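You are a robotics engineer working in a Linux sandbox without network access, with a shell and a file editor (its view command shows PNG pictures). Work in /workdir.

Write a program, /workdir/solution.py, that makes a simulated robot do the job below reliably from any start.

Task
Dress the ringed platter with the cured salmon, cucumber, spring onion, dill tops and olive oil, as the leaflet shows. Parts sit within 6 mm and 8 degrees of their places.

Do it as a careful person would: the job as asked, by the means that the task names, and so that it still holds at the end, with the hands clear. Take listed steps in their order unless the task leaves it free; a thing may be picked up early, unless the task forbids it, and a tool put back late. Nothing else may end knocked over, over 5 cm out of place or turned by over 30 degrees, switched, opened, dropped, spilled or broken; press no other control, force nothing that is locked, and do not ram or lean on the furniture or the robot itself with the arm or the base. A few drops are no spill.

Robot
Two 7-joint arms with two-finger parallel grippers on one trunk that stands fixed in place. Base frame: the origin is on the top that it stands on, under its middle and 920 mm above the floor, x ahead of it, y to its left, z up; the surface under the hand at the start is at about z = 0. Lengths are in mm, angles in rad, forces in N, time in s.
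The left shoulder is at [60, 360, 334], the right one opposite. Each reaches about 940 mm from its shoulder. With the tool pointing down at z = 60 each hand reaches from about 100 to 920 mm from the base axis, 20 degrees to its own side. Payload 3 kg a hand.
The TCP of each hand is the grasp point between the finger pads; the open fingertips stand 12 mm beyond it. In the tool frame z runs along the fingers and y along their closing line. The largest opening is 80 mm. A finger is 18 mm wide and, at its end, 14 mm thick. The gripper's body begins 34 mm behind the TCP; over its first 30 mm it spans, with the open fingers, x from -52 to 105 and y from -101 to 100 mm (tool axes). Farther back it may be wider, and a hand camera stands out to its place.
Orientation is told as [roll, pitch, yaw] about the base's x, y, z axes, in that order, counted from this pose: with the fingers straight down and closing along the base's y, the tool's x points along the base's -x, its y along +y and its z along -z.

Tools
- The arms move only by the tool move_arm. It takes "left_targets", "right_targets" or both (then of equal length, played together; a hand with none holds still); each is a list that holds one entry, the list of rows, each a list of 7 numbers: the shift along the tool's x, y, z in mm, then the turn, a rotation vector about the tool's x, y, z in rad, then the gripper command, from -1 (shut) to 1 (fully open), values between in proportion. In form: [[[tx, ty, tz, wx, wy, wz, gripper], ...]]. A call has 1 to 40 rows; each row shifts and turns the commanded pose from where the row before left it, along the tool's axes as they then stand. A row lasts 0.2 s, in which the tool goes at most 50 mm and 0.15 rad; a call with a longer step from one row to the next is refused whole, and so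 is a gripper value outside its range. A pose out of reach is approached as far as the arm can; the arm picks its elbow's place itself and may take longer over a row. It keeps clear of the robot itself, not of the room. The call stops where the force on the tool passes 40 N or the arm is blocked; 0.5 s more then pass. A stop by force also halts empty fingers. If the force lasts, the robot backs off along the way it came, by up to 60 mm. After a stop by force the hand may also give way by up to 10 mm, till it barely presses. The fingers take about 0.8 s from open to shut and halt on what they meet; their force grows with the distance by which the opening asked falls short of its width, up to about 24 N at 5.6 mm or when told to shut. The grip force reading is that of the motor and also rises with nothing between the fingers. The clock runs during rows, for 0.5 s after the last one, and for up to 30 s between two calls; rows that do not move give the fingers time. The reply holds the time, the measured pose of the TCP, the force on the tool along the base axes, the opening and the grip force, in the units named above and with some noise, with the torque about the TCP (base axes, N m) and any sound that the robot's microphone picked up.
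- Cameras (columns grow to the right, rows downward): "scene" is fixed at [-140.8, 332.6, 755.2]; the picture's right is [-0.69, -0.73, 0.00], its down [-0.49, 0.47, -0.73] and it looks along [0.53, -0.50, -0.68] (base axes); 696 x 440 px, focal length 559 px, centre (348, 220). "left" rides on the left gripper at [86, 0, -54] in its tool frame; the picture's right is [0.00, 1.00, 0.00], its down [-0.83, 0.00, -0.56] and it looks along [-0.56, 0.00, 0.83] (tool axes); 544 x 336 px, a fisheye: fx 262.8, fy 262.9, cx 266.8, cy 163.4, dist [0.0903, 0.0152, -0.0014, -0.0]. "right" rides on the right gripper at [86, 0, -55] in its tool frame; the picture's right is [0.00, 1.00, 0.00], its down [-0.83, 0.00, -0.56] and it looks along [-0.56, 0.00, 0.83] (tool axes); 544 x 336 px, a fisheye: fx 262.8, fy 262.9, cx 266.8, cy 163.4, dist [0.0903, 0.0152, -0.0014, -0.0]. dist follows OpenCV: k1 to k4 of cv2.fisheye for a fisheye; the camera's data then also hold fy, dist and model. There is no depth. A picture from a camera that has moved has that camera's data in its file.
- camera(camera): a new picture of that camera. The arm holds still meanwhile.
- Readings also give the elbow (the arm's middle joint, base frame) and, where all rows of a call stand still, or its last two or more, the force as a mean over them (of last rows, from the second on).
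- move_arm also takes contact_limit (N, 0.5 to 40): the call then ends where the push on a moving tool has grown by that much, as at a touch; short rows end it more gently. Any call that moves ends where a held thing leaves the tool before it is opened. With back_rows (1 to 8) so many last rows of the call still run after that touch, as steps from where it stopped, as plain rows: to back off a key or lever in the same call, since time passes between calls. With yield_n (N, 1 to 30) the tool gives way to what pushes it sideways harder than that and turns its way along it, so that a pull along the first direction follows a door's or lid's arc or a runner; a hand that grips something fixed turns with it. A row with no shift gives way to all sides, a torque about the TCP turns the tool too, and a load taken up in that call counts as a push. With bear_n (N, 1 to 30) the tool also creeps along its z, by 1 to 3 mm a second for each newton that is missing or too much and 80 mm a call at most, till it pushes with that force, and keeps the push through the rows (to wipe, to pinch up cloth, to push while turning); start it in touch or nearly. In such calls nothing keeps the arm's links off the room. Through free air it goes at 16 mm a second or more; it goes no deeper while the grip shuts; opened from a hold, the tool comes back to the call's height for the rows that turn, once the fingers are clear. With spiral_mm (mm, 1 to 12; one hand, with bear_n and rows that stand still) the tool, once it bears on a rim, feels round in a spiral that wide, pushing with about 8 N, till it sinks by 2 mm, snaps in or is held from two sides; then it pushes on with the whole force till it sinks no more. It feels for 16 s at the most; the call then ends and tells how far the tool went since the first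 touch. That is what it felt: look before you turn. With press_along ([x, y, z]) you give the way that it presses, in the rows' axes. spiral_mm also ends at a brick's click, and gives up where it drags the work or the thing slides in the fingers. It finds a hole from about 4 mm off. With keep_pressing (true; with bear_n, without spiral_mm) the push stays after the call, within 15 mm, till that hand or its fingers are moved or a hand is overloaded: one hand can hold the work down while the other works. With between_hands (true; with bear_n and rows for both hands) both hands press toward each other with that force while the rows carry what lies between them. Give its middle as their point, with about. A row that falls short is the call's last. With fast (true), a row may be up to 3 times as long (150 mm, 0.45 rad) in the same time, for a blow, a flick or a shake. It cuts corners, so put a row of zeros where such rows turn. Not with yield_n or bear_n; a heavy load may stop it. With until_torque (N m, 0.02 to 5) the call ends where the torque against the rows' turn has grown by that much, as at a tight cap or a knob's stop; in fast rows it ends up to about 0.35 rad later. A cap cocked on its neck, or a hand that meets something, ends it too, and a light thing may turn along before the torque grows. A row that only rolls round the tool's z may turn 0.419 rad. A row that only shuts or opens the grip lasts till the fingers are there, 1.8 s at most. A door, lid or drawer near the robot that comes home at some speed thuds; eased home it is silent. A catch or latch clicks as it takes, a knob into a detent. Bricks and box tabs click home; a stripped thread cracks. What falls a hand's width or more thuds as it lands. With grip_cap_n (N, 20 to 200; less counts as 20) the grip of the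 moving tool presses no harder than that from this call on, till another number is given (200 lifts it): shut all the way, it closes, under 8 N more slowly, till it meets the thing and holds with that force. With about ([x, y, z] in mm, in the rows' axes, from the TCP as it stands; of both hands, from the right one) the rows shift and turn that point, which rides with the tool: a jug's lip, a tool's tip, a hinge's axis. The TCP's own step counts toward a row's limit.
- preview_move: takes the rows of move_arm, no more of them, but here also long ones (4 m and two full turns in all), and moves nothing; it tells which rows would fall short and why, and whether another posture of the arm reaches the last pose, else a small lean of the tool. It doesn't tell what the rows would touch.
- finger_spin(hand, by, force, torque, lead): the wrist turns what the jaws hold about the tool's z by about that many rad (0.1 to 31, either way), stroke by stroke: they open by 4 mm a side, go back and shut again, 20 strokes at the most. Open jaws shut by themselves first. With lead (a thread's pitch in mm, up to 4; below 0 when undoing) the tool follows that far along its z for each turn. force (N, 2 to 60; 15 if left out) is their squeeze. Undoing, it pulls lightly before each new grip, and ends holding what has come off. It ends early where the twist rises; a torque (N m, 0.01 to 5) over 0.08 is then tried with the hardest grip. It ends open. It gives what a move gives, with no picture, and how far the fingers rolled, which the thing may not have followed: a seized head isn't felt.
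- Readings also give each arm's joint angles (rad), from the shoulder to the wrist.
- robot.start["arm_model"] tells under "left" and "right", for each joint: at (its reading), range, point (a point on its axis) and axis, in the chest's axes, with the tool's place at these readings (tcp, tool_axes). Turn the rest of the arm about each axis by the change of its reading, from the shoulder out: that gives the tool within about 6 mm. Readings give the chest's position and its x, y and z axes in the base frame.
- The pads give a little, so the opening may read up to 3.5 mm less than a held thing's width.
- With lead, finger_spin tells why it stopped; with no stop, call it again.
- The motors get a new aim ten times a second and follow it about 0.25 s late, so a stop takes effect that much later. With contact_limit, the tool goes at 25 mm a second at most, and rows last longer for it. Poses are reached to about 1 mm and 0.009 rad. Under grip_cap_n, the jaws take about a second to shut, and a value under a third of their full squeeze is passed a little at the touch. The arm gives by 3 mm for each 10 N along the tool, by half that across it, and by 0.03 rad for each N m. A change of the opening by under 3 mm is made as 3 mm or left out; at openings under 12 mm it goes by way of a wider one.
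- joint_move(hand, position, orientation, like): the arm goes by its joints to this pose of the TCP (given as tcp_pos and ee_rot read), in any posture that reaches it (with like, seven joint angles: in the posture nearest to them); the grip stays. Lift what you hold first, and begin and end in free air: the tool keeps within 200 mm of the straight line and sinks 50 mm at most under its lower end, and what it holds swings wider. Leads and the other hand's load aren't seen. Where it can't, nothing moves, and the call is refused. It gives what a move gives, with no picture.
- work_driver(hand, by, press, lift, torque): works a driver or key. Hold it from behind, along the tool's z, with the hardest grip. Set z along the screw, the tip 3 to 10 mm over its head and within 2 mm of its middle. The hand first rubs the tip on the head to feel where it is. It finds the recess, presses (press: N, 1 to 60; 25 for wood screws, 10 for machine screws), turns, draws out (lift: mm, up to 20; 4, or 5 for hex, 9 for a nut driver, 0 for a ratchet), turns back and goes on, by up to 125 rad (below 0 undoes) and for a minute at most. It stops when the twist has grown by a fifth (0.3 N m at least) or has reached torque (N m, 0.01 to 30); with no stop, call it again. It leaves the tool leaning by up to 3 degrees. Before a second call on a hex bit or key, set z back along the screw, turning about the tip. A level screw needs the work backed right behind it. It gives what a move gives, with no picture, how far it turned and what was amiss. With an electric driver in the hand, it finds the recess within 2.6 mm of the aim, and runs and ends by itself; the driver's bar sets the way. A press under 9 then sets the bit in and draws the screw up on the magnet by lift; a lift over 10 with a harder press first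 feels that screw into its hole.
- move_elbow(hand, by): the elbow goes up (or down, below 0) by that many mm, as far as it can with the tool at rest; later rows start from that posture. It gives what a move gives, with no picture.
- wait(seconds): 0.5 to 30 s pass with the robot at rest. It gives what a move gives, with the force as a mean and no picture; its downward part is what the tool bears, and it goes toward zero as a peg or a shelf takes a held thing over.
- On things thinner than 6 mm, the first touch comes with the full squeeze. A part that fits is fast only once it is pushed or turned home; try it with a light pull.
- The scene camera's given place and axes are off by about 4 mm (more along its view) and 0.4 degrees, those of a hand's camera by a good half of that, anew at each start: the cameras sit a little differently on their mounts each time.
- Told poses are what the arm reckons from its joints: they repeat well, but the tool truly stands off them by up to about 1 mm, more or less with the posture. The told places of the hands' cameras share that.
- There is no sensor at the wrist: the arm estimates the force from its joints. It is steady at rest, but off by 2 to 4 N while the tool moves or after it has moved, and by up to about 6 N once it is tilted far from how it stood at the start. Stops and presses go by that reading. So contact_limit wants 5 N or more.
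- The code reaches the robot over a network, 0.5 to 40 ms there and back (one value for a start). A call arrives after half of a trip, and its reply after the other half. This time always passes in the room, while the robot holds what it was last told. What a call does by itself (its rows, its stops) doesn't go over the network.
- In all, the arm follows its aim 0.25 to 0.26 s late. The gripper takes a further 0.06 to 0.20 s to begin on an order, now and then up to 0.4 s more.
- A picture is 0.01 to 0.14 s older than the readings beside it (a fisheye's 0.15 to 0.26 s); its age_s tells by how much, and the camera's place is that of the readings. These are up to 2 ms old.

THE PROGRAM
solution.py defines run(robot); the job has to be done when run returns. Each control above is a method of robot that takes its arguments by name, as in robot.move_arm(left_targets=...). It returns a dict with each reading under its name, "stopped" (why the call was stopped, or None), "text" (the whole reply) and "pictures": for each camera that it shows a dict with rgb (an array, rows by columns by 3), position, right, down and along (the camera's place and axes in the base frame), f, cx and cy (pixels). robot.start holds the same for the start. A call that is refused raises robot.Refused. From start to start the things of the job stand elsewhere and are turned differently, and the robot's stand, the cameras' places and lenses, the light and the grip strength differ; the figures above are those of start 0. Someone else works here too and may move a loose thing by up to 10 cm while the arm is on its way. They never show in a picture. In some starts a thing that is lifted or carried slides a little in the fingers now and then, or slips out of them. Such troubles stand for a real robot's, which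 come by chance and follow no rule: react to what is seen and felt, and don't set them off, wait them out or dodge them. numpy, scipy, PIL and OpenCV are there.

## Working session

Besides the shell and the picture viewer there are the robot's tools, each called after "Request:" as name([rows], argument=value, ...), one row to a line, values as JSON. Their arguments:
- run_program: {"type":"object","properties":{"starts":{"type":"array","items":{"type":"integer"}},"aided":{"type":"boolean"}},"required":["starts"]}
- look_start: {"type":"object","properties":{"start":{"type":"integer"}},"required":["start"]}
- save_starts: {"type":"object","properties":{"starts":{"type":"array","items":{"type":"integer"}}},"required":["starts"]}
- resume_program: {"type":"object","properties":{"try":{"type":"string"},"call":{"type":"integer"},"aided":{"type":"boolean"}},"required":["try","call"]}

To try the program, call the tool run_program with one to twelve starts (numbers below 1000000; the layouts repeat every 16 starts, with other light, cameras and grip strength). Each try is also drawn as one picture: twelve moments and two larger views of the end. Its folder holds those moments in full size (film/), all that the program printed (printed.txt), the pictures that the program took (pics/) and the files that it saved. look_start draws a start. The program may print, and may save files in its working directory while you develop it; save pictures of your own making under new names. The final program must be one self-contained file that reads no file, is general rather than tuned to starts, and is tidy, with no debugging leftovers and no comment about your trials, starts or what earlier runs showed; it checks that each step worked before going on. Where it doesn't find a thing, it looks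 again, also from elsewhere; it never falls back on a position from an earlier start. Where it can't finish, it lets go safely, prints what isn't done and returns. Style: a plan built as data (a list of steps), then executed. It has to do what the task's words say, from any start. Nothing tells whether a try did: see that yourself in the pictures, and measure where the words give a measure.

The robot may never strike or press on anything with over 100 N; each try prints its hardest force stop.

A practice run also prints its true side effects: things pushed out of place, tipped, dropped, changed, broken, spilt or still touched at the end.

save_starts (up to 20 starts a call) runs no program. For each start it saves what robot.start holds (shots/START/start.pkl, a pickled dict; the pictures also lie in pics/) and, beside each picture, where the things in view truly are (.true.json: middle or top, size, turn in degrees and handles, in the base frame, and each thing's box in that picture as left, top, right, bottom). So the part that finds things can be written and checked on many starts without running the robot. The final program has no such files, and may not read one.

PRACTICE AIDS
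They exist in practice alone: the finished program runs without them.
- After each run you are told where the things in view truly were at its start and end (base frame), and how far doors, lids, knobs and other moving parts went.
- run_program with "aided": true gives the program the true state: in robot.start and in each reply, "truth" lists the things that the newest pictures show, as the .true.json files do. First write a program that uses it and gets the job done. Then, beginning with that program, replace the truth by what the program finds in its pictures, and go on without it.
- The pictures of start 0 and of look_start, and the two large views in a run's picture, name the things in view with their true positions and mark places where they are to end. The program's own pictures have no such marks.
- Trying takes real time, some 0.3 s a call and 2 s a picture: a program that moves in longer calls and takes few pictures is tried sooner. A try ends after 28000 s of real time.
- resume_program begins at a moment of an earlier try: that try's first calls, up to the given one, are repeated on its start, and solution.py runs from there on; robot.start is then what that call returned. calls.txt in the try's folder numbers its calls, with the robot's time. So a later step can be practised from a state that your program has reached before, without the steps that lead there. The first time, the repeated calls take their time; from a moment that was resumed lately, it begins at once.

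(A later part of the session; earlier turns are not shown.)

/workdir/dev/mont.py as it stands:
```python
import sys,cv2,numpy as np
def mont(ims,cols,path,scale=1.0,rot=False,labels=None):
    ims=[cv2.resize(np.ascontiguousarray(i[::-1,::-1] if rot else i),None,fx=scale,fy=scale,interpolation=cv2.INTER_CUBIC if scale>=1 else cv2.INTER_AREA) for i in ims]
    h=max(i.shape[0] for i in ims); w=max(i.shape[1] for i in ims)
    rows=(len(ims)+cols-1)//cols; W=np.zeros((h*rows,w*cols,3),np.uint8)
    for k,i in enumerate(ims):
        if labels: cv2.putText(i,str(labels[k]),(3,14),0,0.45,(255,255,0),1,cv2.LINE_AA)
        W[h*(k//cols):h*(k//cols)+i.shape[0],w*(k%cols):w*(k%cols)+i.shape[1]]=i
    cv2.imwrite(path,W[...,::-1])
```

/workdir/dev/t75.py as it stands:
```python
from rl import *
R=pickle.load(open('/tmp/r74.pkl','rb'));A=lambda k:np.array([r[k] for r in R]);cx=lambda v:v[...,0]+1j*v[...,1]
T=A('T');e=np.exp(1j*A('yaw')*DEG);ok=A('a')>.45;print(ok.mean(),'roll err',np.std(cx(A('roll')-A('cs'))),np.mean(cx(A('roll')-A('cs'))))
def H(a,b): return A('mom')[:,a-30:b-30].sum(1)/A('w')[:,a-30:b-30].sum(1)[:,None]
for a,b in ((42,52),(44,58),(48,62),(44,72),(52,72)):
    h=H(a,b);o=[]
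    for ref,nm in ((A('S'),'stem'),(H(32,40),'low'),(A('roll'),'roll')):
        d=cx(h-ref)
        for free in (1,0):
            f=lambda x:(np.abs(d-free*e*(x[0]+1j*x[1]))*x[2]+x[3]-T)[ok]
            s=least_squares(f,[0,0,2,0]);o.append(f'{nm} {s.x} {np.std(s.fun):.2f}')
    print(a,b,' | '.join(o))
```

```bash
cd /workdir/dev; cat rl.py; cat t76.py; cat src/70_grasp.py
```

```text
"load the log of a dev run"
import pickle,glob,numpy as np,cv2,lib
from lib import *
from data import crop,overlay,compare
from mont import mont
np.set_printoptions(precision=1,suppress=True,linewidth=200)
KINDS={k.name:k for k in (OIL,CUP,CURL,SALMON,ONION,DILL)}
def cooked(r): return r and Part(KINDS[r[0]],r[1],r[2],step=None if r[3] is None else PLAN[r[3]])
def pp(p): return f'{p.kind.name[-4:]} {p.middle} t{p.tilt/DEG:.0f}' if p else 'None'
class Run:
    def __init__(s,name):
        s.dir=sorted(glob.glob(f'/workdir/runs/*{name}' if '_' in str(name) else f'/workdir/runs/*_start{name}'))[-1]
        s.L,s.sc,s.cal=pickle.load(open(s.dir+'/log.pkl','rb'));s.lens={}
        for f in sorted(glob.glob(s.dir+'/log_*.pkl')): s.L+=pickle.load(open(f,'rb'))
    def view(s,k):
        e=s.L[k];p=dict(e['picture'],rgb=cv2.imdecode(e['picture']['rgb'],1))
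        if e['side'] not in s.lens:
            l=s.lens[e['side']]=Lens(p);l.correction,l.white=s.cal[e['side']]
        return View(p,s.lens[e['side']],e['tool'],e['gap'],e['bodies'])
    def scene(s,k=None):
        d=dict(s.sc);d['parts']=[cooked(r) for r in (d['parts'] if k is None else s.L[k]['parts'])]
        return Scene(**{k:v for k,v in d.items() if k in Scene.__dataclass_fields__})
    def where(s,tag): return [k for k,e in enumerate(s.L) if tag in e['tag']]
    def truth(s,k,p):
        T=[t for t in s.L[k]['truth'] if t['name'][-4:]==p.kind.name[-4:] and norm(p.middle-t['centre'])<30]
        return min(T,key=lambda t:norm(p.middle-t['centre'])) if T else None
    def cook(s,k):
        "a Cook on a kinematic stand-in, in the state of view k"
        import sim
        n=int(s.dir.split('start')[-1]);rb=sim.Fake(n);rb.note=print;e=s.L[k]
        Arm.has_grip=lambda s:True;c=Cook(rb,PLAN);cols=c.scene.columns;vars(c.scene).update(vars(s.scene(k)));c.scene.columns=cols
        for a in c.arms:
            d=e['arms'][a.side];rb.d[a.side+'_finger_gap']=d['gap'];a.read(rb.put(a.side,d['q']));a.load=cooked(d['load']);a.opening=d['opening'];a.asked_gap=min(d['gap'],80)
        return c
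exec(open('t75.py').read().split('for a,b in')[0])
side=cx(A('foot')-A('roll0'));side/=abs(side);dy=np.angle(e/side)/DEG
h=cx(H(44,66)-A('roll'))/side;s=cx(A('S')-A('roll'))/side;m=abs(cx(A('S')-A('foot')))/34/DEG
for t in range(1,10):
    print('T',t,' '.join(f"{abs(h[k]-2.3):.1f}@{np.angle(h[k]-2.3)/DEG:.0f}/m{m[k]:.0f}" for k in sorted(np.flatnonzero((T==t)&(abs(dy)<60)),key=lambda k:abs(h[k]-2.3))))
print(np.sort(dy[62:]).round())
# ---------------------------------------------------------------- choosing a grasp

FINGER_MARGIN, HAND_MARGIN = 1.0, 4.0

# A tool pose, the posture at the free point above it, and the way from that pose to that point.
Approach = namedtuple("Approach", "tool posture way cost")
# Tool poses in a part's frame with their costs, how to close on it, and the opening that passes it.
Holds = namedtuple("Holds", "frames costs pinch opening")
# How a hand takes a part, and for which goal.
Grasp = namedtuple("Grasp", "arm approach holds goal cost")


def side_holds(kind, span, pinch, spare, pitches, offsets):
    """Holds that close across a part's axis, between the two heights of `span`."""
    low, high = span
    pitch, height, offset = (grid.ravel() for grid in np.meshgrid(
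        np.array(pitches) * DEG, np.arange(high + 6, low + 4, -2.7), offsets))
    frames = pose(np.c_[offset, 0 * offset, height], attitude(0, pitch))
    x, _, z = np.moveaxis(carried(inverse(frames), UP * np.arange(low, high + 1)[:, None]), -1, 0)
    contact = ((np.abs(x) < 8) & (z > -7.5) & (z < 10)).sum(-1)
    costs = 3 * ramp(contact, 15, 0) + np.abs(offset) / 5
    if kind.slender:
        costs += np.abs(height - (low + high) / 2) / 6
    hand = beads(HAND_CAPSULES)
    room = Part(kind, np.zeros(3), UP).distance(carried(frames, hand[:, :3])) - hand[:, 3]
    keep = (contact >= 6) & (room.min(-1) > 5)
    return Holds(frames[keep], costs[keep], pinch, pinch.width + spare)


def seating_holds(kind):
    """Holds that leave a part's lower end free and in sight."""
    if kind.slender:
        return side_holds(kind, kind.handle, kind.pinch, 14.0, range(-54, 19, 6), range(-4, 5, 2))
    return side_holds(kind, kind.handle, kind.pinch, 10.0, range(-60, 61, 6), range(-8, 9, 4))


def handle_holds(kind):
    return side_holds(kind, kind.handle, kind.pinch, 10.0, range(-90, 91, 6), range(-8, 9, 4))


def head_holds(part):
    """Holds that close level on the bushy head of a lying part, also askew to its stem."""
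    kind = part.kind
    middle = pose(np.mean(kind.handle) * UP - UP)
    options = [(side * part.tilt, skew * DEG, lean * DEG, short) for side in (-1, 1)
               for skew in np.r_[-54:-19:8, 0, 22:55:8] for lean in range(-48, 49, 8)
               for short in (0, 2, 4, 6)]
    frames = [middle @ pose(rotation=attitude(0, pitch) @ DOWNWARD @ attitude(skew, lean))
              @ pose(-short * UP) for pitch, skew, lean, short in options]
    costs = [2 * skew ** 2 + 3 * skew ** 8 + (short / 4) ** 2 for _, skew, _, short in options]
    pinch = kind.pinch._replace(width=kind.pinch.width + 2)
    return Holds(np.array(frames), np.array(costs), pinch, pinch.width + 5)


def stem_holds(span):
    """Holds on the bare stem of a dill top."""
    return side_holds(DILL, span, Pinch(4.0, 0.6, 1.2, 0.2, 12.0), 7.0,
                      np.r_[-114:-41:12, 42:115:12], np.r_[-9.5:-3:1.5, 0, 3.5:10:1.5])


def end_holds(kind):
    """Holds that close on the two ends of a round part."""
    axes = np.array([[0, 1, 0], [0, 0, 1], [1, 0, 0.0]]).T
    shifts = np.array([(-short, aside, kind.height / 2 - 0.5)
                       for short in range(0, 13, 3) for aside in range(-9, 10, 3)])
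    frames = np.concatenate([pose(shifts, axes), pose(shifts, axes @ turn(UP, np.pi))])
    pinch = kind.pinch._replace(width=kind.height + 1)
    return Holds(frames, 2 + norm(frames[:, :2, 3]) / 7, pinch, kind.height + 10.0)


def centred(load):
    """A part in the tool frame, as the closing fingers have pushed it between them."""
    height = np.clip((4 * UP - load.foot) @ load.axis, 0, load.kind.height)
    if abs(load.axis[1]) > 0.9:
        height = load.kind.height / 2
    return replace(load, foot=load.foot - load.at(height) * [0, 1, 0])


def clearance_costs(arm, tools, opening, but):
    """A cost for the narrowness round each tool pose; infinite where the hand does not fit."""
    costs = np.full(len(tools), np.inf)
    lowest = carried(tools, finger_points(opening))[..., 2].min(-1)
    fits = np.flatnonzero(lowest > FINGER_MARGIN)
    fits = fits[arm.column_gap(tools[fits]) > BODY_MARGIN - 3]
    if len(fits):
        fingers, body = arm.hand_gaps(tools[fits], opening, but)
        costs[fits] = np.where((fingers > FINGER_MARGIN) & (body > HAND_MARGIN),
                               1.2 * ramp(fingers, 4, 1) + 0.8 * ramp(body, 16, 4), np.inf)
    return costs


def find_approach(arm, tools, costs, opening, load_of, but, start=None):
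    """The cheapest of the tool poses that the arm can reach in a straight move, or None.

    If the arm is to bring the load along, `start` is the posture that it comes from.
    """
    for q, index in arm.ranked_postures(tools, costs, EASY_POSTURE if start is None else start):
        free = (arm.body_gap(q, arm.other.parked) > BODY_MARGIN) & (arm.link_gap(q) > 8)
        if start is not None:
            room = spill_room(arm.chain.tool_pose(np.linspace(start, q, 5)), load_of(tools[0]))
            free &= room.min(0) > np.minimum(room[0], 0) - 1
        for posture, k in list(zip(q[free], index[free]))[::4]:
            tool, load = tools[k], load_of(tools[k])
            rise = unit(UP - tool[2, 1] * tool[:3, 1])
            overhung = arm.scene.distance(tool[None, :3, 3] + 25 * UP, but)[0] < 5
            for way in [rise] + [-tool[:3, 2]] * int(overhung or arm.column_gap(tool) < 80):
                lengths = np.arange(55, 140, 10)
                room = arm.travel_room(shifted(tool, way * lengths[:, None]), load, but)
                way = way * lengths[np.argmax(room > 0)]
                (track,), (good,) = arm.chain.follow(posture[None], way, 5)
                passing = shifted(tool, way * np.array([0.1, 0.25, 0.5, 0.75])[:, None])
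                if (good and room.max() > 0
                        and arm.body_gap(track, arm.other.parked).min() > BODY_MARGIN
                        and np.isfinite(clearance_costs(arm, passing, opening, but)).all()):
                    strain = 3 * max(0.35 - arm.chain.leeway(track).min(), 0)
                    return Approach(tool, track[-1], way, costs[k] + strain)
    return None


@dataclass
class Seat:
    """A goal: the part stands upright with its foot at a point, so deep in what receives it."""
    foot: np.ndarray
    depth: float
    facing: np.ndarray = None  # where its heavy side should be
    cost = 0.0

    def tools(self, arm, load, count=36):
        """Tool poses that bring the load there, and the cost of each.

        Those are cheap in which the two hands' cameras can look at it across each other.
        """
        upright = swing(DOWNWARD @ load.axis, UP) @ DOWNWARD
        rotations = turn(UP, np.arange(count) * 2 * np.pi / count) @ upright
        tools = pose(self.foot - rotations @ load.foot, rotations)
        watched_from = unit((arm.other.chain.shoulder - self.foot) * [1, 1, 0])
        crossing = np.abs(rotations[:, :, 1] @ watched_from)
        in_the_way = ramp(-rotations[:, :, 2] @ watched_from, 0.1, 0.6)
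        costs = lean_costs(tools) + 1.5 * ramp(crossing, 0.85, 0.3) + 3 * in_the_way
        if self.facing is not None:
            costs += 8 * ramp(rotations @ load.belly @ self.facing, 0.75, -1)
        return tools, costs


@dataclass
class Stopover:
    """A goal: the part stands or lies on a free spot, from where it is easier to take."""
    spots: np.ndarray
    standing: bool
    cost = 5.0

    def tools(self, arm, load, count=12):
        kind = load.kind
        leans = np.arange(-42, 43, 3) * DEG
        tilts = angle_between(attitude(0, leans) @ load.axis, UP)
        resting = 0 if self.standing else (78 if kind is DILL else 90) * DEG
        fall = np.abs(tilts - resting)
        costs = np.where(fall < 22 * DEG, (fall / (12 * DEG)) ** 2 + (leans / 0.7) ** 2, np.inf)
        best = np.argsort(costs)[:4]
        rotations = attitude(np.arange(count)[:, None] * 2 * np.pi / count, leans[best])
        corners = np.vstack([circle(radius, height, 16)
                             for height, radius in kind.outline + kind.crown])
        corners = carried(pose(rotation=rotations) @ load.frame, corners)
        under = (rotations @ load.middle) * [1, 1, 0] + (corners[..., 2:].min(-2) - 0.7) * UP
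        spots = self.spots[:count // 4]
        tools = pose(spots[:, None, None] - under, rotations)
        behind = carried(tools, load.at(180)[None])[..., 0, :] * [1, 1, 0] + 150 * UP
        room = np.minimum(arm.scene.leaflet_distance(behind), (behind - arm.chain.shoulder)[..., 0])
        costs = costs[best] + 0.3 * np.arange(len(spots))[:, None, None] + 3 * ramp(room, 170, 80)
        return tools.reshape(-1, 4, 4), costs.ravel()


def free_spots(arm, part):
    """Level spots with room all round that are handy for the arm, the best first."""
    scene = arm.scene
    cells = map_points(0)[::3, ::3].reshape(-1, 3)
    cells[:, 2] = scene.support(cells)
    level = np.maximum(-map_lookup(scene.boards, cells), map_lookup(scene.bare, cells) - 10)
    room = [scene.rack_distance(cells), scene.leaflet_distance(cells)]
    room += [norm(cells[:, :2] - middle) - radius + 15 for middle, radius, _ in scene.discs()]
    room += [other.distance(cells + 15 * UP) for other in scene.parts if other is not part]
    room = np.min(room, 0)
    reach = norm((cells - arm.chain.shoulder)[:, :2])
    need = part.kind.height / 2 + 12
    score = np.minimum(room, 100) + np.minimum(level, need + 15) - np.abs(reach - 430) / 6
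    score[(level < need) | (room < need + 12) | (reach < 270)] = -np.inf
    score[(cells[:, 0] < arm.chain.shoulder[0] + 130) | ~scene.in_work_area(cells, 90)] = -np.inf
    spots = []
    while len(spots) < 3 and np.isfinite(score.max()):
        spots.append(cells[score.argmax()])
        score[norm(cells - spots[-1]) < 70] = -np.inf
    return np.reshape(spots, (-1, 3))


def find_delivery(arm, posture, load, opening, goal, but=()):
    """How the arm brings a load from that posture to the goal, or None."""
    tools, costs = goal.tools(arm, load)
    drops = np.repeat([0.5, 2.5, 4.5, 7], len(tools))
    tools = shifted(np.tile(tools, (4, 1, 1)), drops[:, None] * UP)
    costs = np.tile(costs, 4) + drops + clearance_costs(arm, tools, opening, but)
    return find_approach(arm, tools, costs, opening, lambda tool: load, but, posture)


def lean_costs(tools):
    return (angle_between(tools[..., :3, 2], -UP) / (45 * DEG)) ** 2


def find_grasp(arm, part, holds, goal):
    """How the arm takes the part so that it can bring it to the goal, or None."""
    level = unit(np.cross(UP, part.axis + [1e-6, 0, 0]))
    frame = pose(part.foot, np.c_[np.cross(level, part.axis), level, part.axis])
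    spins = np.r_[-60:61:5, 120:241:5] if part.tilt > 60 * DEG else np.arange(0, 360, 15)
    tools = frame @ pose(rotation=turn(UP, spins * DEG)) @ holds.frames[:, None]
    costs = holds.costs[:, None] + lean_costs(tools) + 4 * np.abs(tools[..., 2, 1])
    if part.kind is DILL and part.tilt < 60 * DEG:
        costs += 2 * (tools[..., :3, 1] @ part.belly) ** 2
    costs[angle_between(tools[..., :3, 2], -UP) > 66 * DEG] = np.inf
    for tool in arm.shunned:
        if norm(tool[:3, 3] - part.middle) < part.kind.height:
            costs += 3 * ramp(np.abs(tools[..., :3, :3] - tool[:3, :3]).max((-1, -2)), 0.5, 0.1)

    def load_of(tool):
        return part.moved(inverse(tool))

    totals, opening = np.full(costs.shape, np.inf), holds.opening
    waiting = [k for k in np.argsort(costs.min(1)) if np.isfinite(costs[k].min())]
    for _ in range(8):
        while waiting and costs[waiting[0]].min() < totals.min() + 1:
            k = waiting.pop(0)
            tried = np.isfinite(costs[k])
            taking = clearance_costs(arm, tools[k, tried], opening, [part])
            if np.isfinite(taking).any():
                ends, end_costs = goal.tools(arm, load_of(tools[k, 0]), 12)
                giving = end_costs + clearance_costs(arm, ends, opening, [part])
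                totals[k, tried] = costs[k, tried] + taking + giving.min(initial=np.inf)
        approach = find_approach(arm, tools.reshape(-1, 4, 4), totals.ravel(), opening, load_of,
                                 [part])
        if approach is None:
            totals[:] = np.inf
        elif find_delivery(arm, approach.posture, load_of(approach.tool), opening, goal, [part]):
            return Grasp(arm, approach, holds, goal, approach.cost + goal.cost)
        else:
            axes = inverse(tools[:, 0])[:, :3, :3] @ part.axis
            totals[angle_between(axes, load_of(approach.tool).axis) < 8 * DEG] = np.inf
    return None


def plan_grasp(arms, part, seat):
    """How best to take the part, if at all: straight to its seat, or by way of a free spot."""
    kind, best = part.kind, None
    any_side = handle_holds(kind)
    options = [(seating_holds(kind), None)]
    if kind is DILL:
        options += [(holds, False)
                    for holds in (head_holds(part), stem_holds((16, 38)), stem_holds((0, 20)))]
    elif kind is ONION:
        options += [(any_side, False), (end_holds(kind), False)]
    else:
        options += [(any_side, True)]
        options += [(any_side, False), (end_holds(kind), False)] * int(part.tilt > 45 * DEG)
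    for holds, standing in options:
        for arm in arms:
            if best is None or best.cost > (3 if standing is None else Stopover.cost + 1):
                goal = seat if standing is None else Stopover(free_spots(arm, part), standing)
                grasp = find_grasp(arm, part, holds, goal)
                if grasp and (best is None or grasp.cost + 0.5 < best.cost):
                    best = grasp
        if best and best.goal is not seat or best and standing:
            break
    return best


def plan_nudge(arms, roll):
    """How to grip a seated salmon roll from the side, between its cup and its dill top."""
    holds = side_holds(SALMON, (17, 28), SALMON.pinch, 10.0, np.r_[-72:-51:4, 52:73:4],
                       range(-8, 9, 2))
    spins = pose(rotation=turn(UP, np.arange(0, 360, 6) * DEG))
    tools = (roll.frame @ spins @ holds.frames[:, None]).reshape(-1, 4, 4)
    for arm in arms:
        costs = (np.repeat(holds.costs, len(spins)) + 0.5 * lean_costs(tools)
                 + 2 * clearance_costs(arm, tools, holds.opening, [roll]))
        if approach := find_approach(arm, tools, costs, holds.opening, lambda tool: None, [roll]):
            return Grasp(arm, approach, holds, None, approach.cost)
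    raise Setback("no hand gets at the salmon roll")
```

```bash
cd /workdir/dev; cat src/60_arm.py; grep -n "^def \|^[A-Z_]* = " src/10_geom.py src/20_chain.py; sed -n '/^def finger_points/,/^class /p' src/20_chain.py
```

```text
# ---------------------------------------------------------------- moving an arm

BODY_MARGIN = 33.0    # what the robot keeps between its own links
ARMS_MARGIN = 12.0    # kept between the two arms on top of that
ROOM_MARGIN = 18.0    # kept from the things on the counter while travelling
TRAVEL_FLOOR = 50.0   # nothing travels lower than this
TOUCH_FORCE = 6.0     # the push on a moving tool that counts as a touch
FELT_GRIP = 0.7       # the grip force that tells of something between the fingers
JOINT_WEIGHTS = np.array([1.0, 1.0, 1.0, 1.0, 0.7, 0.7, 0.45])
EASY_POSTURE = np.array([0, -0.3, 0, 2.3, 0, 1.1, 0])


def spill_room(tools, load):
    """By how many more degrees the load may tilt in each tool pose."""
    if load is None or load.kind is not OIL:
        return np.full(tools.shape[:-2], 180.0)
    return 9 - angle_between(tools[..., :3, :3] @ load.axis, UP) / DEG


class Arm:
    """One arm of the robot: its readings, its moves and the checks before them."""

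    def __init__(self, robot, side, scene):
        self.robot, self.side, self.scene = robot, side, scene
        self.other = None
        self.load = None   # the part in the fingers, in the tool frame
        self.opening = 80.0       # the opening that frees that part
        self.error = np.zeros(3)  # how far the tool was last seen to stand off its reading
        self.shunned = []  # tool poses at which a grasp went wrong
        self.claimed = []  # postures that the other arm has to leave free
        start = robot.start
        self.chain = Chain(start["arm_model"][side], np.array(start["chest position"]))
        scene.columns.append(self.chain.shoulder[:2])
        self.read(start)
        self.asked_gap = min(self.gap, 80.0)
        self.lens = Lens(start["pictures"][side])
        self.mount = inverse(self.tool) @ camera_pose(start["pictures"][side])
        self.fixtures = np.vstack([MAST, [*start["pictures"]["scene"]["position"], 25]])
        self.parked = EASY_POSTURE + [0, -0.25, 0, 0, 0, 0.25, 0]
        self.parked[0] = 0.8 * self.chain.signs[0] * np.sign(self.chain.shoulder[1])
        self.random = np.random.default_rng(0)

    def read(self, reply):
        turned = Rotation.from_euler("xyz", reply[f"{self.side}_ee_rot"]).as_matrix()
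        self.tool = pose(reply[f"{self.side}_tcp_pos"], turned @ DOWNWARD)
        self.q = np.array(reply[f"{self.side}_joint angles"])
        self.gap = reply[f"{self.side}_finger_gap"]
        self.grip_force = reply[f"{self.side}_grip_force"]
        return reply

    # -- checks

    def other_balls(self, *postures, margin=ARMS_MARGIN):
        """The bulk of the rest of the robot, with the other arm in all of the postures."""
        chain = self.other.chain
        return np.vstack([np.c_[chain.balls(q), chain.radii + margin] for q in postures]
                         + [self.fixtures])

    def body_gap(self, q, *other_postures):
        """The least gap between this arm and the rest of the robot, for each posture."""
        chain, rest = self.chain, self.other_balls(*other_postures)
        balls = chain.balls(q)
        moving = chain.owner >= 2
        return np.minimum(chain.own_gap(balls),
                          ball_gap(balls[..., moving, :], chain.radii[moving],
                                   rest[:, :3], rest[:, 3]))

    def column_gap(self, tools):
        hand = self.chain.hand
        return (self.scene.column_distance(carried(tools, hand[:, :3])) - hand[:, 3]).min(-1)

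    def link_gap(self, q):
        """The least gap between the links behind the hand and the things on the counter."""
        links = (self.chain.owner >= 3) & (self.chain.owner <= 7)
        gaps = self.scene.distance(self.chain.balls(q)[..., links, :]) - self.chain.radii[links]
        return gaps.min(-1)

    def hand_gaps(self, tools, opening, but=()):
        """The least gaps of the fingers and of the hand's body, for each tool pose."""
        hand = self.chain.hand
        fingers = self.scene.distance(carried(tools, finger_points(opening)), but)
        body = self.scene.distance(carried(tools, hand[:, :3]), but) - hand[:, 3]
        return fingers.min(-1), body.min(-1)

    def fits_at(self, tool):
        """Whether the wrist and the hand's body are clear in a tool pose near the present one."""
        wrist = (self.chain.owner >= 5) & (self.chain.owner <= 7)
        balls = carried(tool @ inverse(self.tool), self.chain.balls(self.q)[wrist])
        gaps = self.scene.distance(balls) - self.chain.radii[wrist]
        return min(gaps.min(), self.hand_gaps(tool, self.opening)[1]) > 0

    def travel_room(self, tools, load, but=()):
        """By how much the hand and its load exceed the room that they need to travel."""
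        fingers = beads([((0, -46, 0), (0, 46, 0), 13)])
        balls = np.vstack([self.chain.hand, fingers] + ([load.balls()] if load else []))
        points = carried(tools, balls[:, :3])
        room = np.minimum(self.scene.distance(points, but) - ROOM_MARGIN,
                          points[..., 2] - TRAVEL_FLOOR)
        return (room - balls[:, 3]).min(-1)

    def headroom(self):
        """How far the hand can sink before it or its load meets something."""
        drops = np.arange(0.0, 600.0)
        balls = np.vstack([self.chain.hand, self.load.balls()])
        tools = shifted(self.tool, -drops[:, None] * UP)
        gaps = (self.scene.distance(carried(tools, balls[:, :3])) - balls[:, 3]).min(-1)
        return drops[np.argmax(np.minimum(gaps, self.hand_gaps(tools, self.opening)[0]) < 2)]

    def slack(self, q):
        """By how much each posture exceeds all margins for travelling."""
        tools = self.chain.tool_pose(q)
        return np.stack([self.body_gap(q, self.other.q, *self.other.claimed) - BODY_MARGIN,
                         self.link_gap(q) - ROOM_MARGIN, self.travel_room(tools, self.load),
                         spill_room(tools, self.load)], -1)

    def ranked_postures(self, tools, costs, near):
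        """Postures for the tool poses, the handiest first, in batches of (postures, numbers)."""
        for best in batches(np.argsort(costs)[:min(1000, np.isfinite(costs).sum())], 250):
            q, index = self.chain.postures(tools[best])
            way = norm((q - near) * JOINT_WEIGHTS)
            strain = 0.5 * np.abs(q[:, 2]) + 0.25 * np.abs(q[:, 4])
            strain += 3 * np.maximum(0.35 - self.chain.leeway(q), 0)
            for batch in batches(np.argsort(costs[best[index]] + 0.5 * way + strain)[:4000], 40):
                yield q[batch], best[index[batch]]

    # -- travelling by the joints

    def route(self, goal):
        """Postures that lead to the goal by straight joint moves, or None."""
        floor = np.minimum(self.slack(np.array([self.q, goal])).min(0) - 2, -2)

        def passable(a, b):
            q = np.linspace(a, b, 3 + int(norm((b - a) * JOINT_WEIGHTS) / 0.04))
            path = self.chain.tool_pose(q)[:, :3, 3]
            stray = norm(path - np.linspace(path[0], path[-1], len(path))).max()
            sink = min(path[0, 2], path[-1, 2]) - path[:, 2].min()
            return stray < 150 and sink < 30 and (self.slack(q) > floor).all()

        if passable(self.q, goal):
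            return [goal]
        ends = np.array([self.q, goal])
        outward = unit((self.chain.tool_pose(ends)[:, :3, 3] - self.chain.shoulder) * [1, 1, 0])
        nodes = [ends, EASY_POSTURE[None]]
        for shift in (UP * 120, UP * 60 + outward * 120):
            raised = self.chain.follow(ends, shift, 3)[0][:, 1:]
            nodes.append(np.linspace(raised[0], raised[1], 5).reshape(-1, 7))
        nodes = np.vstack(nodes)
        spread = self.random.uniform(0.05, 0.5, (400, 1)) * self.random.normal(size=(400, 7))
        extra = np.vstack([nodes[2:], self.level_postures(ends),
                           nodes[self.random.integers(len(nodes), size=400)] + spread])
        extra = extra[self.chain.leeway(extra) > 0.08]
        nodes = np.vstack([ends] + [q[(self.slack(q) > 0).all(-1)] for q in batches(extra, 30)])
        lengths = norm((nodes[:, None] - nodes) * JOINT_WEIGHTS)
        costs = lengths + 0.15 * lengths ** 2 + 0.3
        costs[0, 1] = costs[1, 0] = np.inf
        checked = set()
        for _ in range(400):
            total, before = dijkstra(costs, indices=0, return_predecessors=True)
            if np.isinf(total[1]):
                break
            path = [1]
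            while path[0] != 0:
                path.insert(0, before[path[0]])
            for a, b in zip(path, path[1:]):
                if (a, b) not in checked and not passable(nodes[a], nodes[b]):
                    costs[a, b] = costs[b, a] = np.inf
                    break
                checked.add((a, b))
            else:
                return list(nodes[path[1:]])
        return None

    def level_postures(self, ends):
        """Postures above the way between two others, with the tool tilted as at its end."""
        between = ends[0] + self.random.uniform(size=(40, 1)) * (ends[1] - ends[0])
        tools, upward = self.chain.tool_pose(between), self.chain.tool_pose(ends[1])[2, :3]
        level = [swing(rotation @ upward, UP) @ rotation for rotation in tools[:, :3, :3]]
        spins = turn(UP, self.random.uniform(-1.45, 1.45, 40) ** 3)
        places = tools[:, :3, 3] + self.random.uniform((0, -40, 10), (90, 40, 80), (40, 3))
        q, index = self.chain.postures(pose(places, spins @ level))
        return q[np.argsort(norm((q - between[index]) * JOINT_WEIGHTS))[:160:2]]

    def joint_move(self, q, halvings=3):
        """Go to the posture in one move, or in shorter ones where the robot refuses that."""
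        tool = self.chain.tool_pose(q)
        angles = Rotation.from_matrix(tool[:3, :3] @ DOWNWARD).as_euler("xyz")
        try:
            reply = self.robot.joint_move(hand=self.side, position=tool[:3, 3].tolist(),
                                          orientation=angles.tolist(), like=q.tolist())
        except self.robot.Refused as refusal:
            if not halvings:
                raise Setback(f"the {self.side} arm refused a move: {refusal}") from None
            self.joint_move((self.q + q) / 2, halvings - 1)
            self.joint_move(q, halvings - 1)
        else:
            stopped = self.read(reply)["stopped"]
            if "left the tool" in str(stopped) and halvings and self.load and self.has_grip():
                self.joint_move(q, halvings - 1)
            elif stopped:
                raise Setback(f"the {self.side} arm {stopped}")

    def travel(self, goal):
        route = self.route(goal)
        if route is None:
            raise Setback(f"no clear way for the {self.side} arm")
        for q in route:
            self.joint_move(q)

    def travel_to_any(self, tools, costs):
        """Go to the handiest of the tool poses that is clear, and return its number."""
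        setback, tries = Setback(f"no clear posture for the {self.side} arm"), 0
        roomy = (self.travel_room(tools, self.load) > 4) & (self.column_gap(tools) > BODY_MARGIN)
        hand, rest = self.chain.hand[::2], self.other_balls(self.other.q, *self.other.claimed)
        for batch in batches(np.flatnonzero(roomy), 200):
            gaps = ball_gap(carried(tools[batch], hand[:, :3]), hand[:, 3], rest[:, :3], rest[:, 3])
            roomy[batch] = gaps > BODY_MARGIN + 6
        for q, index in self.ranked_postures(tools, np.where(roomy, costs, np.inf), self.q):
            clear = np.flatnonzero((self.slack(q) > 4).all(-1))
            if len(clear):
                try:
                    self.travel(q[clear[0]])
                    return index[clear[0]]
                except Setback as reason:
                    setback, tries = reason, tries + 1
                    if tries == 3:
                        break
        raise setback

    def park(self):
        """Go high up to the arm's own side, unless it is there."""
        if np.abs(self.q - self.parked).max() > 0.2:
            self.travel(self.parked)

    def take_the_floor(self):
        """Get the other arm out of the way."""
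        try:
            self.other.park()
        except Setback:
            self.park()
            self.other.park()

    # -- straight moves and the grip

    def rows(self, target):
        """Rows for a straight move from where the tool is."""
        change = inverse(self.tool) @ target
        spin = rotation_vector(change[:3, :3])
        count = int(np.clip(np.ceil(max(norm(change[:3, 3]) / 5, norm(spin) / 0.05)), 1, 40))
        return [[*(rotation_matrix(-spin * k / count) @ change[:3, 3] / count).tolist(),
                 *(spin / count).tolist(), self.asked_gap / 40 - 1] for k in range(count)]

    def play(self, rows, **options):
        return self.read(self.robot.move_arm(**{f"{self.side}_targets": [rows]}, **options))

    def move(self, target):
        """Go straight to the target, unless a touch stops the tool twice at the same place.

        Returns by how much the tool stays short of it.
        """
        short = np.inf
        for _ in range(5):
            stopped = self.play(self.rows(target), contact_limit=TOUCH_FORCE)["stopped"]
            before, short = short, norm((target - self.tool)[:3, 3])
            if short < (1.5 if stopped else 0.4) or short > before - 1.5:
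                break
        return short

    def rest(self):
        self.read(self.robot.wait(seconds=0.5))

    def set_gap(self, gap):
        self.asked_gap = float(np.clip(gap, 0, 80))
        self.play([[0, 0, 0, 0, 0, 0, self.asked_gap / 40 - 1]])

    def squeeze(self, holds):
        """Close on a part, each time a little further, till the fingers hold it.

        A soft part keeps giving way, so each touch lowers the force that is asked for.
        """
        width, bite, least, step, most = holds.pinch
        gap = width - bite
        for _ in range(40):
            self.set_gap(gap)
            force = self.grip_force
            if least < force < most:
                self.asked_gap = min(gap, self.gap + 0.8)
                return
            self.set_gap(min(holds.opening, gap + 11))
            if force >= most:
                self.rest()
                gap += 0.8
            elif force > FELT_GRIP:
                gap, least = gap - step, 0.85 * least
            else:
                gap -= 1.4 * step
            if gap < width / 2:
                break
        self.set_gap(holds.opening)
        raise Setback("the fingers found nothing to hold")

    def has_grip(self):
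        """Whether the load is felt in the fingers, or at least seen there."""
        if self.grip_force < 1:
            self.rest()
        return (self.grip_force > 0.6
                or not is_gone(self.load.moved(self.tool), [self.look()], self.scene))

    def check_grip(self):
        if not self.has_grip():
            raise Setback("it has slipped out of the fingers")

    def check_unshifted(self):
        """Look whether the load has slewed toward a finger, which the hand's camera sees well."""
        known = self.load.moved(self.tool)
        seen, agreement = fit(known, [self.look()], self.scene, HELD)
        if abs((seen.foot - known.foot) @ self.tool[:3, 1]) > 1.7 or 0 < agreement < 0.3:
            raise Setback("it has shifted in the fingers")

    # -- looking

    def look(self):
        self.rest()
        picture = self.robot.camera(camera=self.side)["pictures"][self.side]
        own = self.chain.owner <= 5
        bodies = np.vstack([np.c_[self.chain.balls(self.q), self.chain.radii][own],
                            self.other_balls(self.other.q, margin=0)])
        return View(picture, self.lens, self.tool, self.gap, bodies)

    def look_down(self, eye, bearing):
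        """A picture straight down from `eye`, its long side about along the bearing."""
        options = [(side + off, lean) for side in (-90, 90) for off in (-30, 0, 30)
                   for lean in (38, 25)]
        rotations = np.array([attitude(bearing + yaw * DEG, lean * DEG) for yaw, lean in options])
        costs = np.array([abs(abs(yaw) - 90) / 20 - lean / 10 for yaw, lean in options])
        self.travel_to_any(pose(eye - rotations @ self.mount[:3, 3], rotations), costs)
        return self.look()

    def look_at(self, target, distance, slant, unlike=(), toward=()):
        self.go_to_see(target, distance, slant, unlike, toward)
        return self.look()

    def go_to_see(self, target, distance, slant, unlike, toward):
        """Aim the camera at the target from about that far, and about `slant` off the vertical.

        It looks from another side than the views in `unlike`, and by preference from
        one of the sides in `toward`.
        """
        options = [(heading(side * DEG), step) for side in range(0, 360, 20) for step in range(7)]
        sides, steps = (np.array(column) for column in zip(*options))
        slants = np.interp(steps, (0, 4), (slant, max(slant, 58 * DEG)))[:, None]
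        lines = np.sin(slants) * sides + np.cos(slants) * UP
        eyes = target + lines * (distance * (1 + 0.12 * steps))[:, None]
        costs = 1.2 * steps
        if len(toward):
            costs += 4 * np.min([angle_between(sides, side) for side in toward], 0) ** 2
        for view in unlike:
            costs += 9 * np.maximum(1.3 * slant - angle_between(lines, view.eye - target), 0)
        sight = np.linspace(target + 60 * lines, eyes, 16, axis=1)
        costs += 20 * (self.scene.column_distance(sight).min(-1) < 25)
        hand = self.other.chain.hand
        for tool in self.other.chain.tool_pose(np.array([self.other.q, *self.other.claimed[1:]])):
            costs += 3 * ramp(ball_gap(sight, 0, carried(tool, hand[:, :3]), hand[:, 3]), 12, 2)
        if self.scene.leaflet is not None:
            costs += 20 * (self.scene.leaflet_distance(sight).min(-1) < 10)
            aimed_at = [part for part in self.scene.parts if norm(part.middle - target) < 20]
            near = target + circle(12, -3, 6)
            costs += [4 * self.scene.hides(near, eye, aimed_at).mean() for eye in eyes]
        turns = [(attitude(yaw * DEG, lean * DEG), abs(lean) / 80)
                 for yaw in range(0, 360, 20) for lean in range(-48, 49, 16)]
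        rotations = np.array([rotation for rotation, _ in turns])
        tools = pose(eyes[:, None] - rotations @ self.mount[:3, 3], rotations)
        spot = self.lens.project(carried(inverse(tools @ self.mount), target[None])[..., 0, :])
        off = norm((spot - self.lens.centre - (0, 5)) / (190, 85))
        costs = costs[:, None] + [cost for _, cost in turns] + off ** 2
        self.travel_to_any(tools[off < 1], costs[off < 1])
src/10_geom.py:4:def norm(v):
src/10_geom.py:8:def unit(v):
src/10_geom.py:13:def angle_between(a, b):
src/10_geom.py:17:def heading(angle):
src/10_geom.py:22:def circle(radius, height, count):
src/10_geom.py:26:def turn(axis, angle):
src/10_geom.py:33:def swing(a, b):
src/10_geom.py:41:def attitude(yaw, lean):
src/10_geom.py:46:def pose(position=(0, 0, 0), rotation=np.eye(3)):
src/10_geom.py:53:def inverse(frames):
src/10_geom.py:58:def shifted(frames, by):
src/10_geom.py:62:def carried(frames, points):
src/10_geom.py:67:def rotation_vector(matrix):
src/10_geom.py:71:def rotation_matrix(vector):
src/10_geom.py:75:def batches(values, size):
src/10_geom.py:79:def beads(capsules):
src/10_geom.py:88:def prism_distance(sideways, upward):
src/10_geom.py:94:def rectangle_distance(points, sides):
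src/10_geom.py:99:def ball_gap(a, radii_a, b, radii_b):
src/20_chain.py:3:STRETCHED = np.array([0, 0, 0, 0, 0, np.pi, 0])
src/20_chain.py:6:LINK_CAPSULES = [
src/20_chain.py:20:HAND_CAPSULES = [
src/20_chain.py:26:FINGER_SECTIONS = [(12, 9, 14), (5, 9, 15), (-3, 9, 16), (-11, 10, 22), (-20, 10, 27),
src/20_chain.py:28:FINGER = np.array([(x * half, y * thick, z) for z, half, thick in FINGER_SECTIONS
src/20_chain.py:30:MAST = beads([((-85, 0, 0), (-95, 0, 1000), 48), ((-60, 0, 120), (40, 0, 120), 52),
src/20_chain.py:34:def finger_points(gap):
def finger_points(gap):
    """Points that fill the two fingers, in the tool frame."""
    points = FINGER + [0, gap / 2, 0]
    return np.vstack([points, points * [1, -1, 1]])


class Chain:
```

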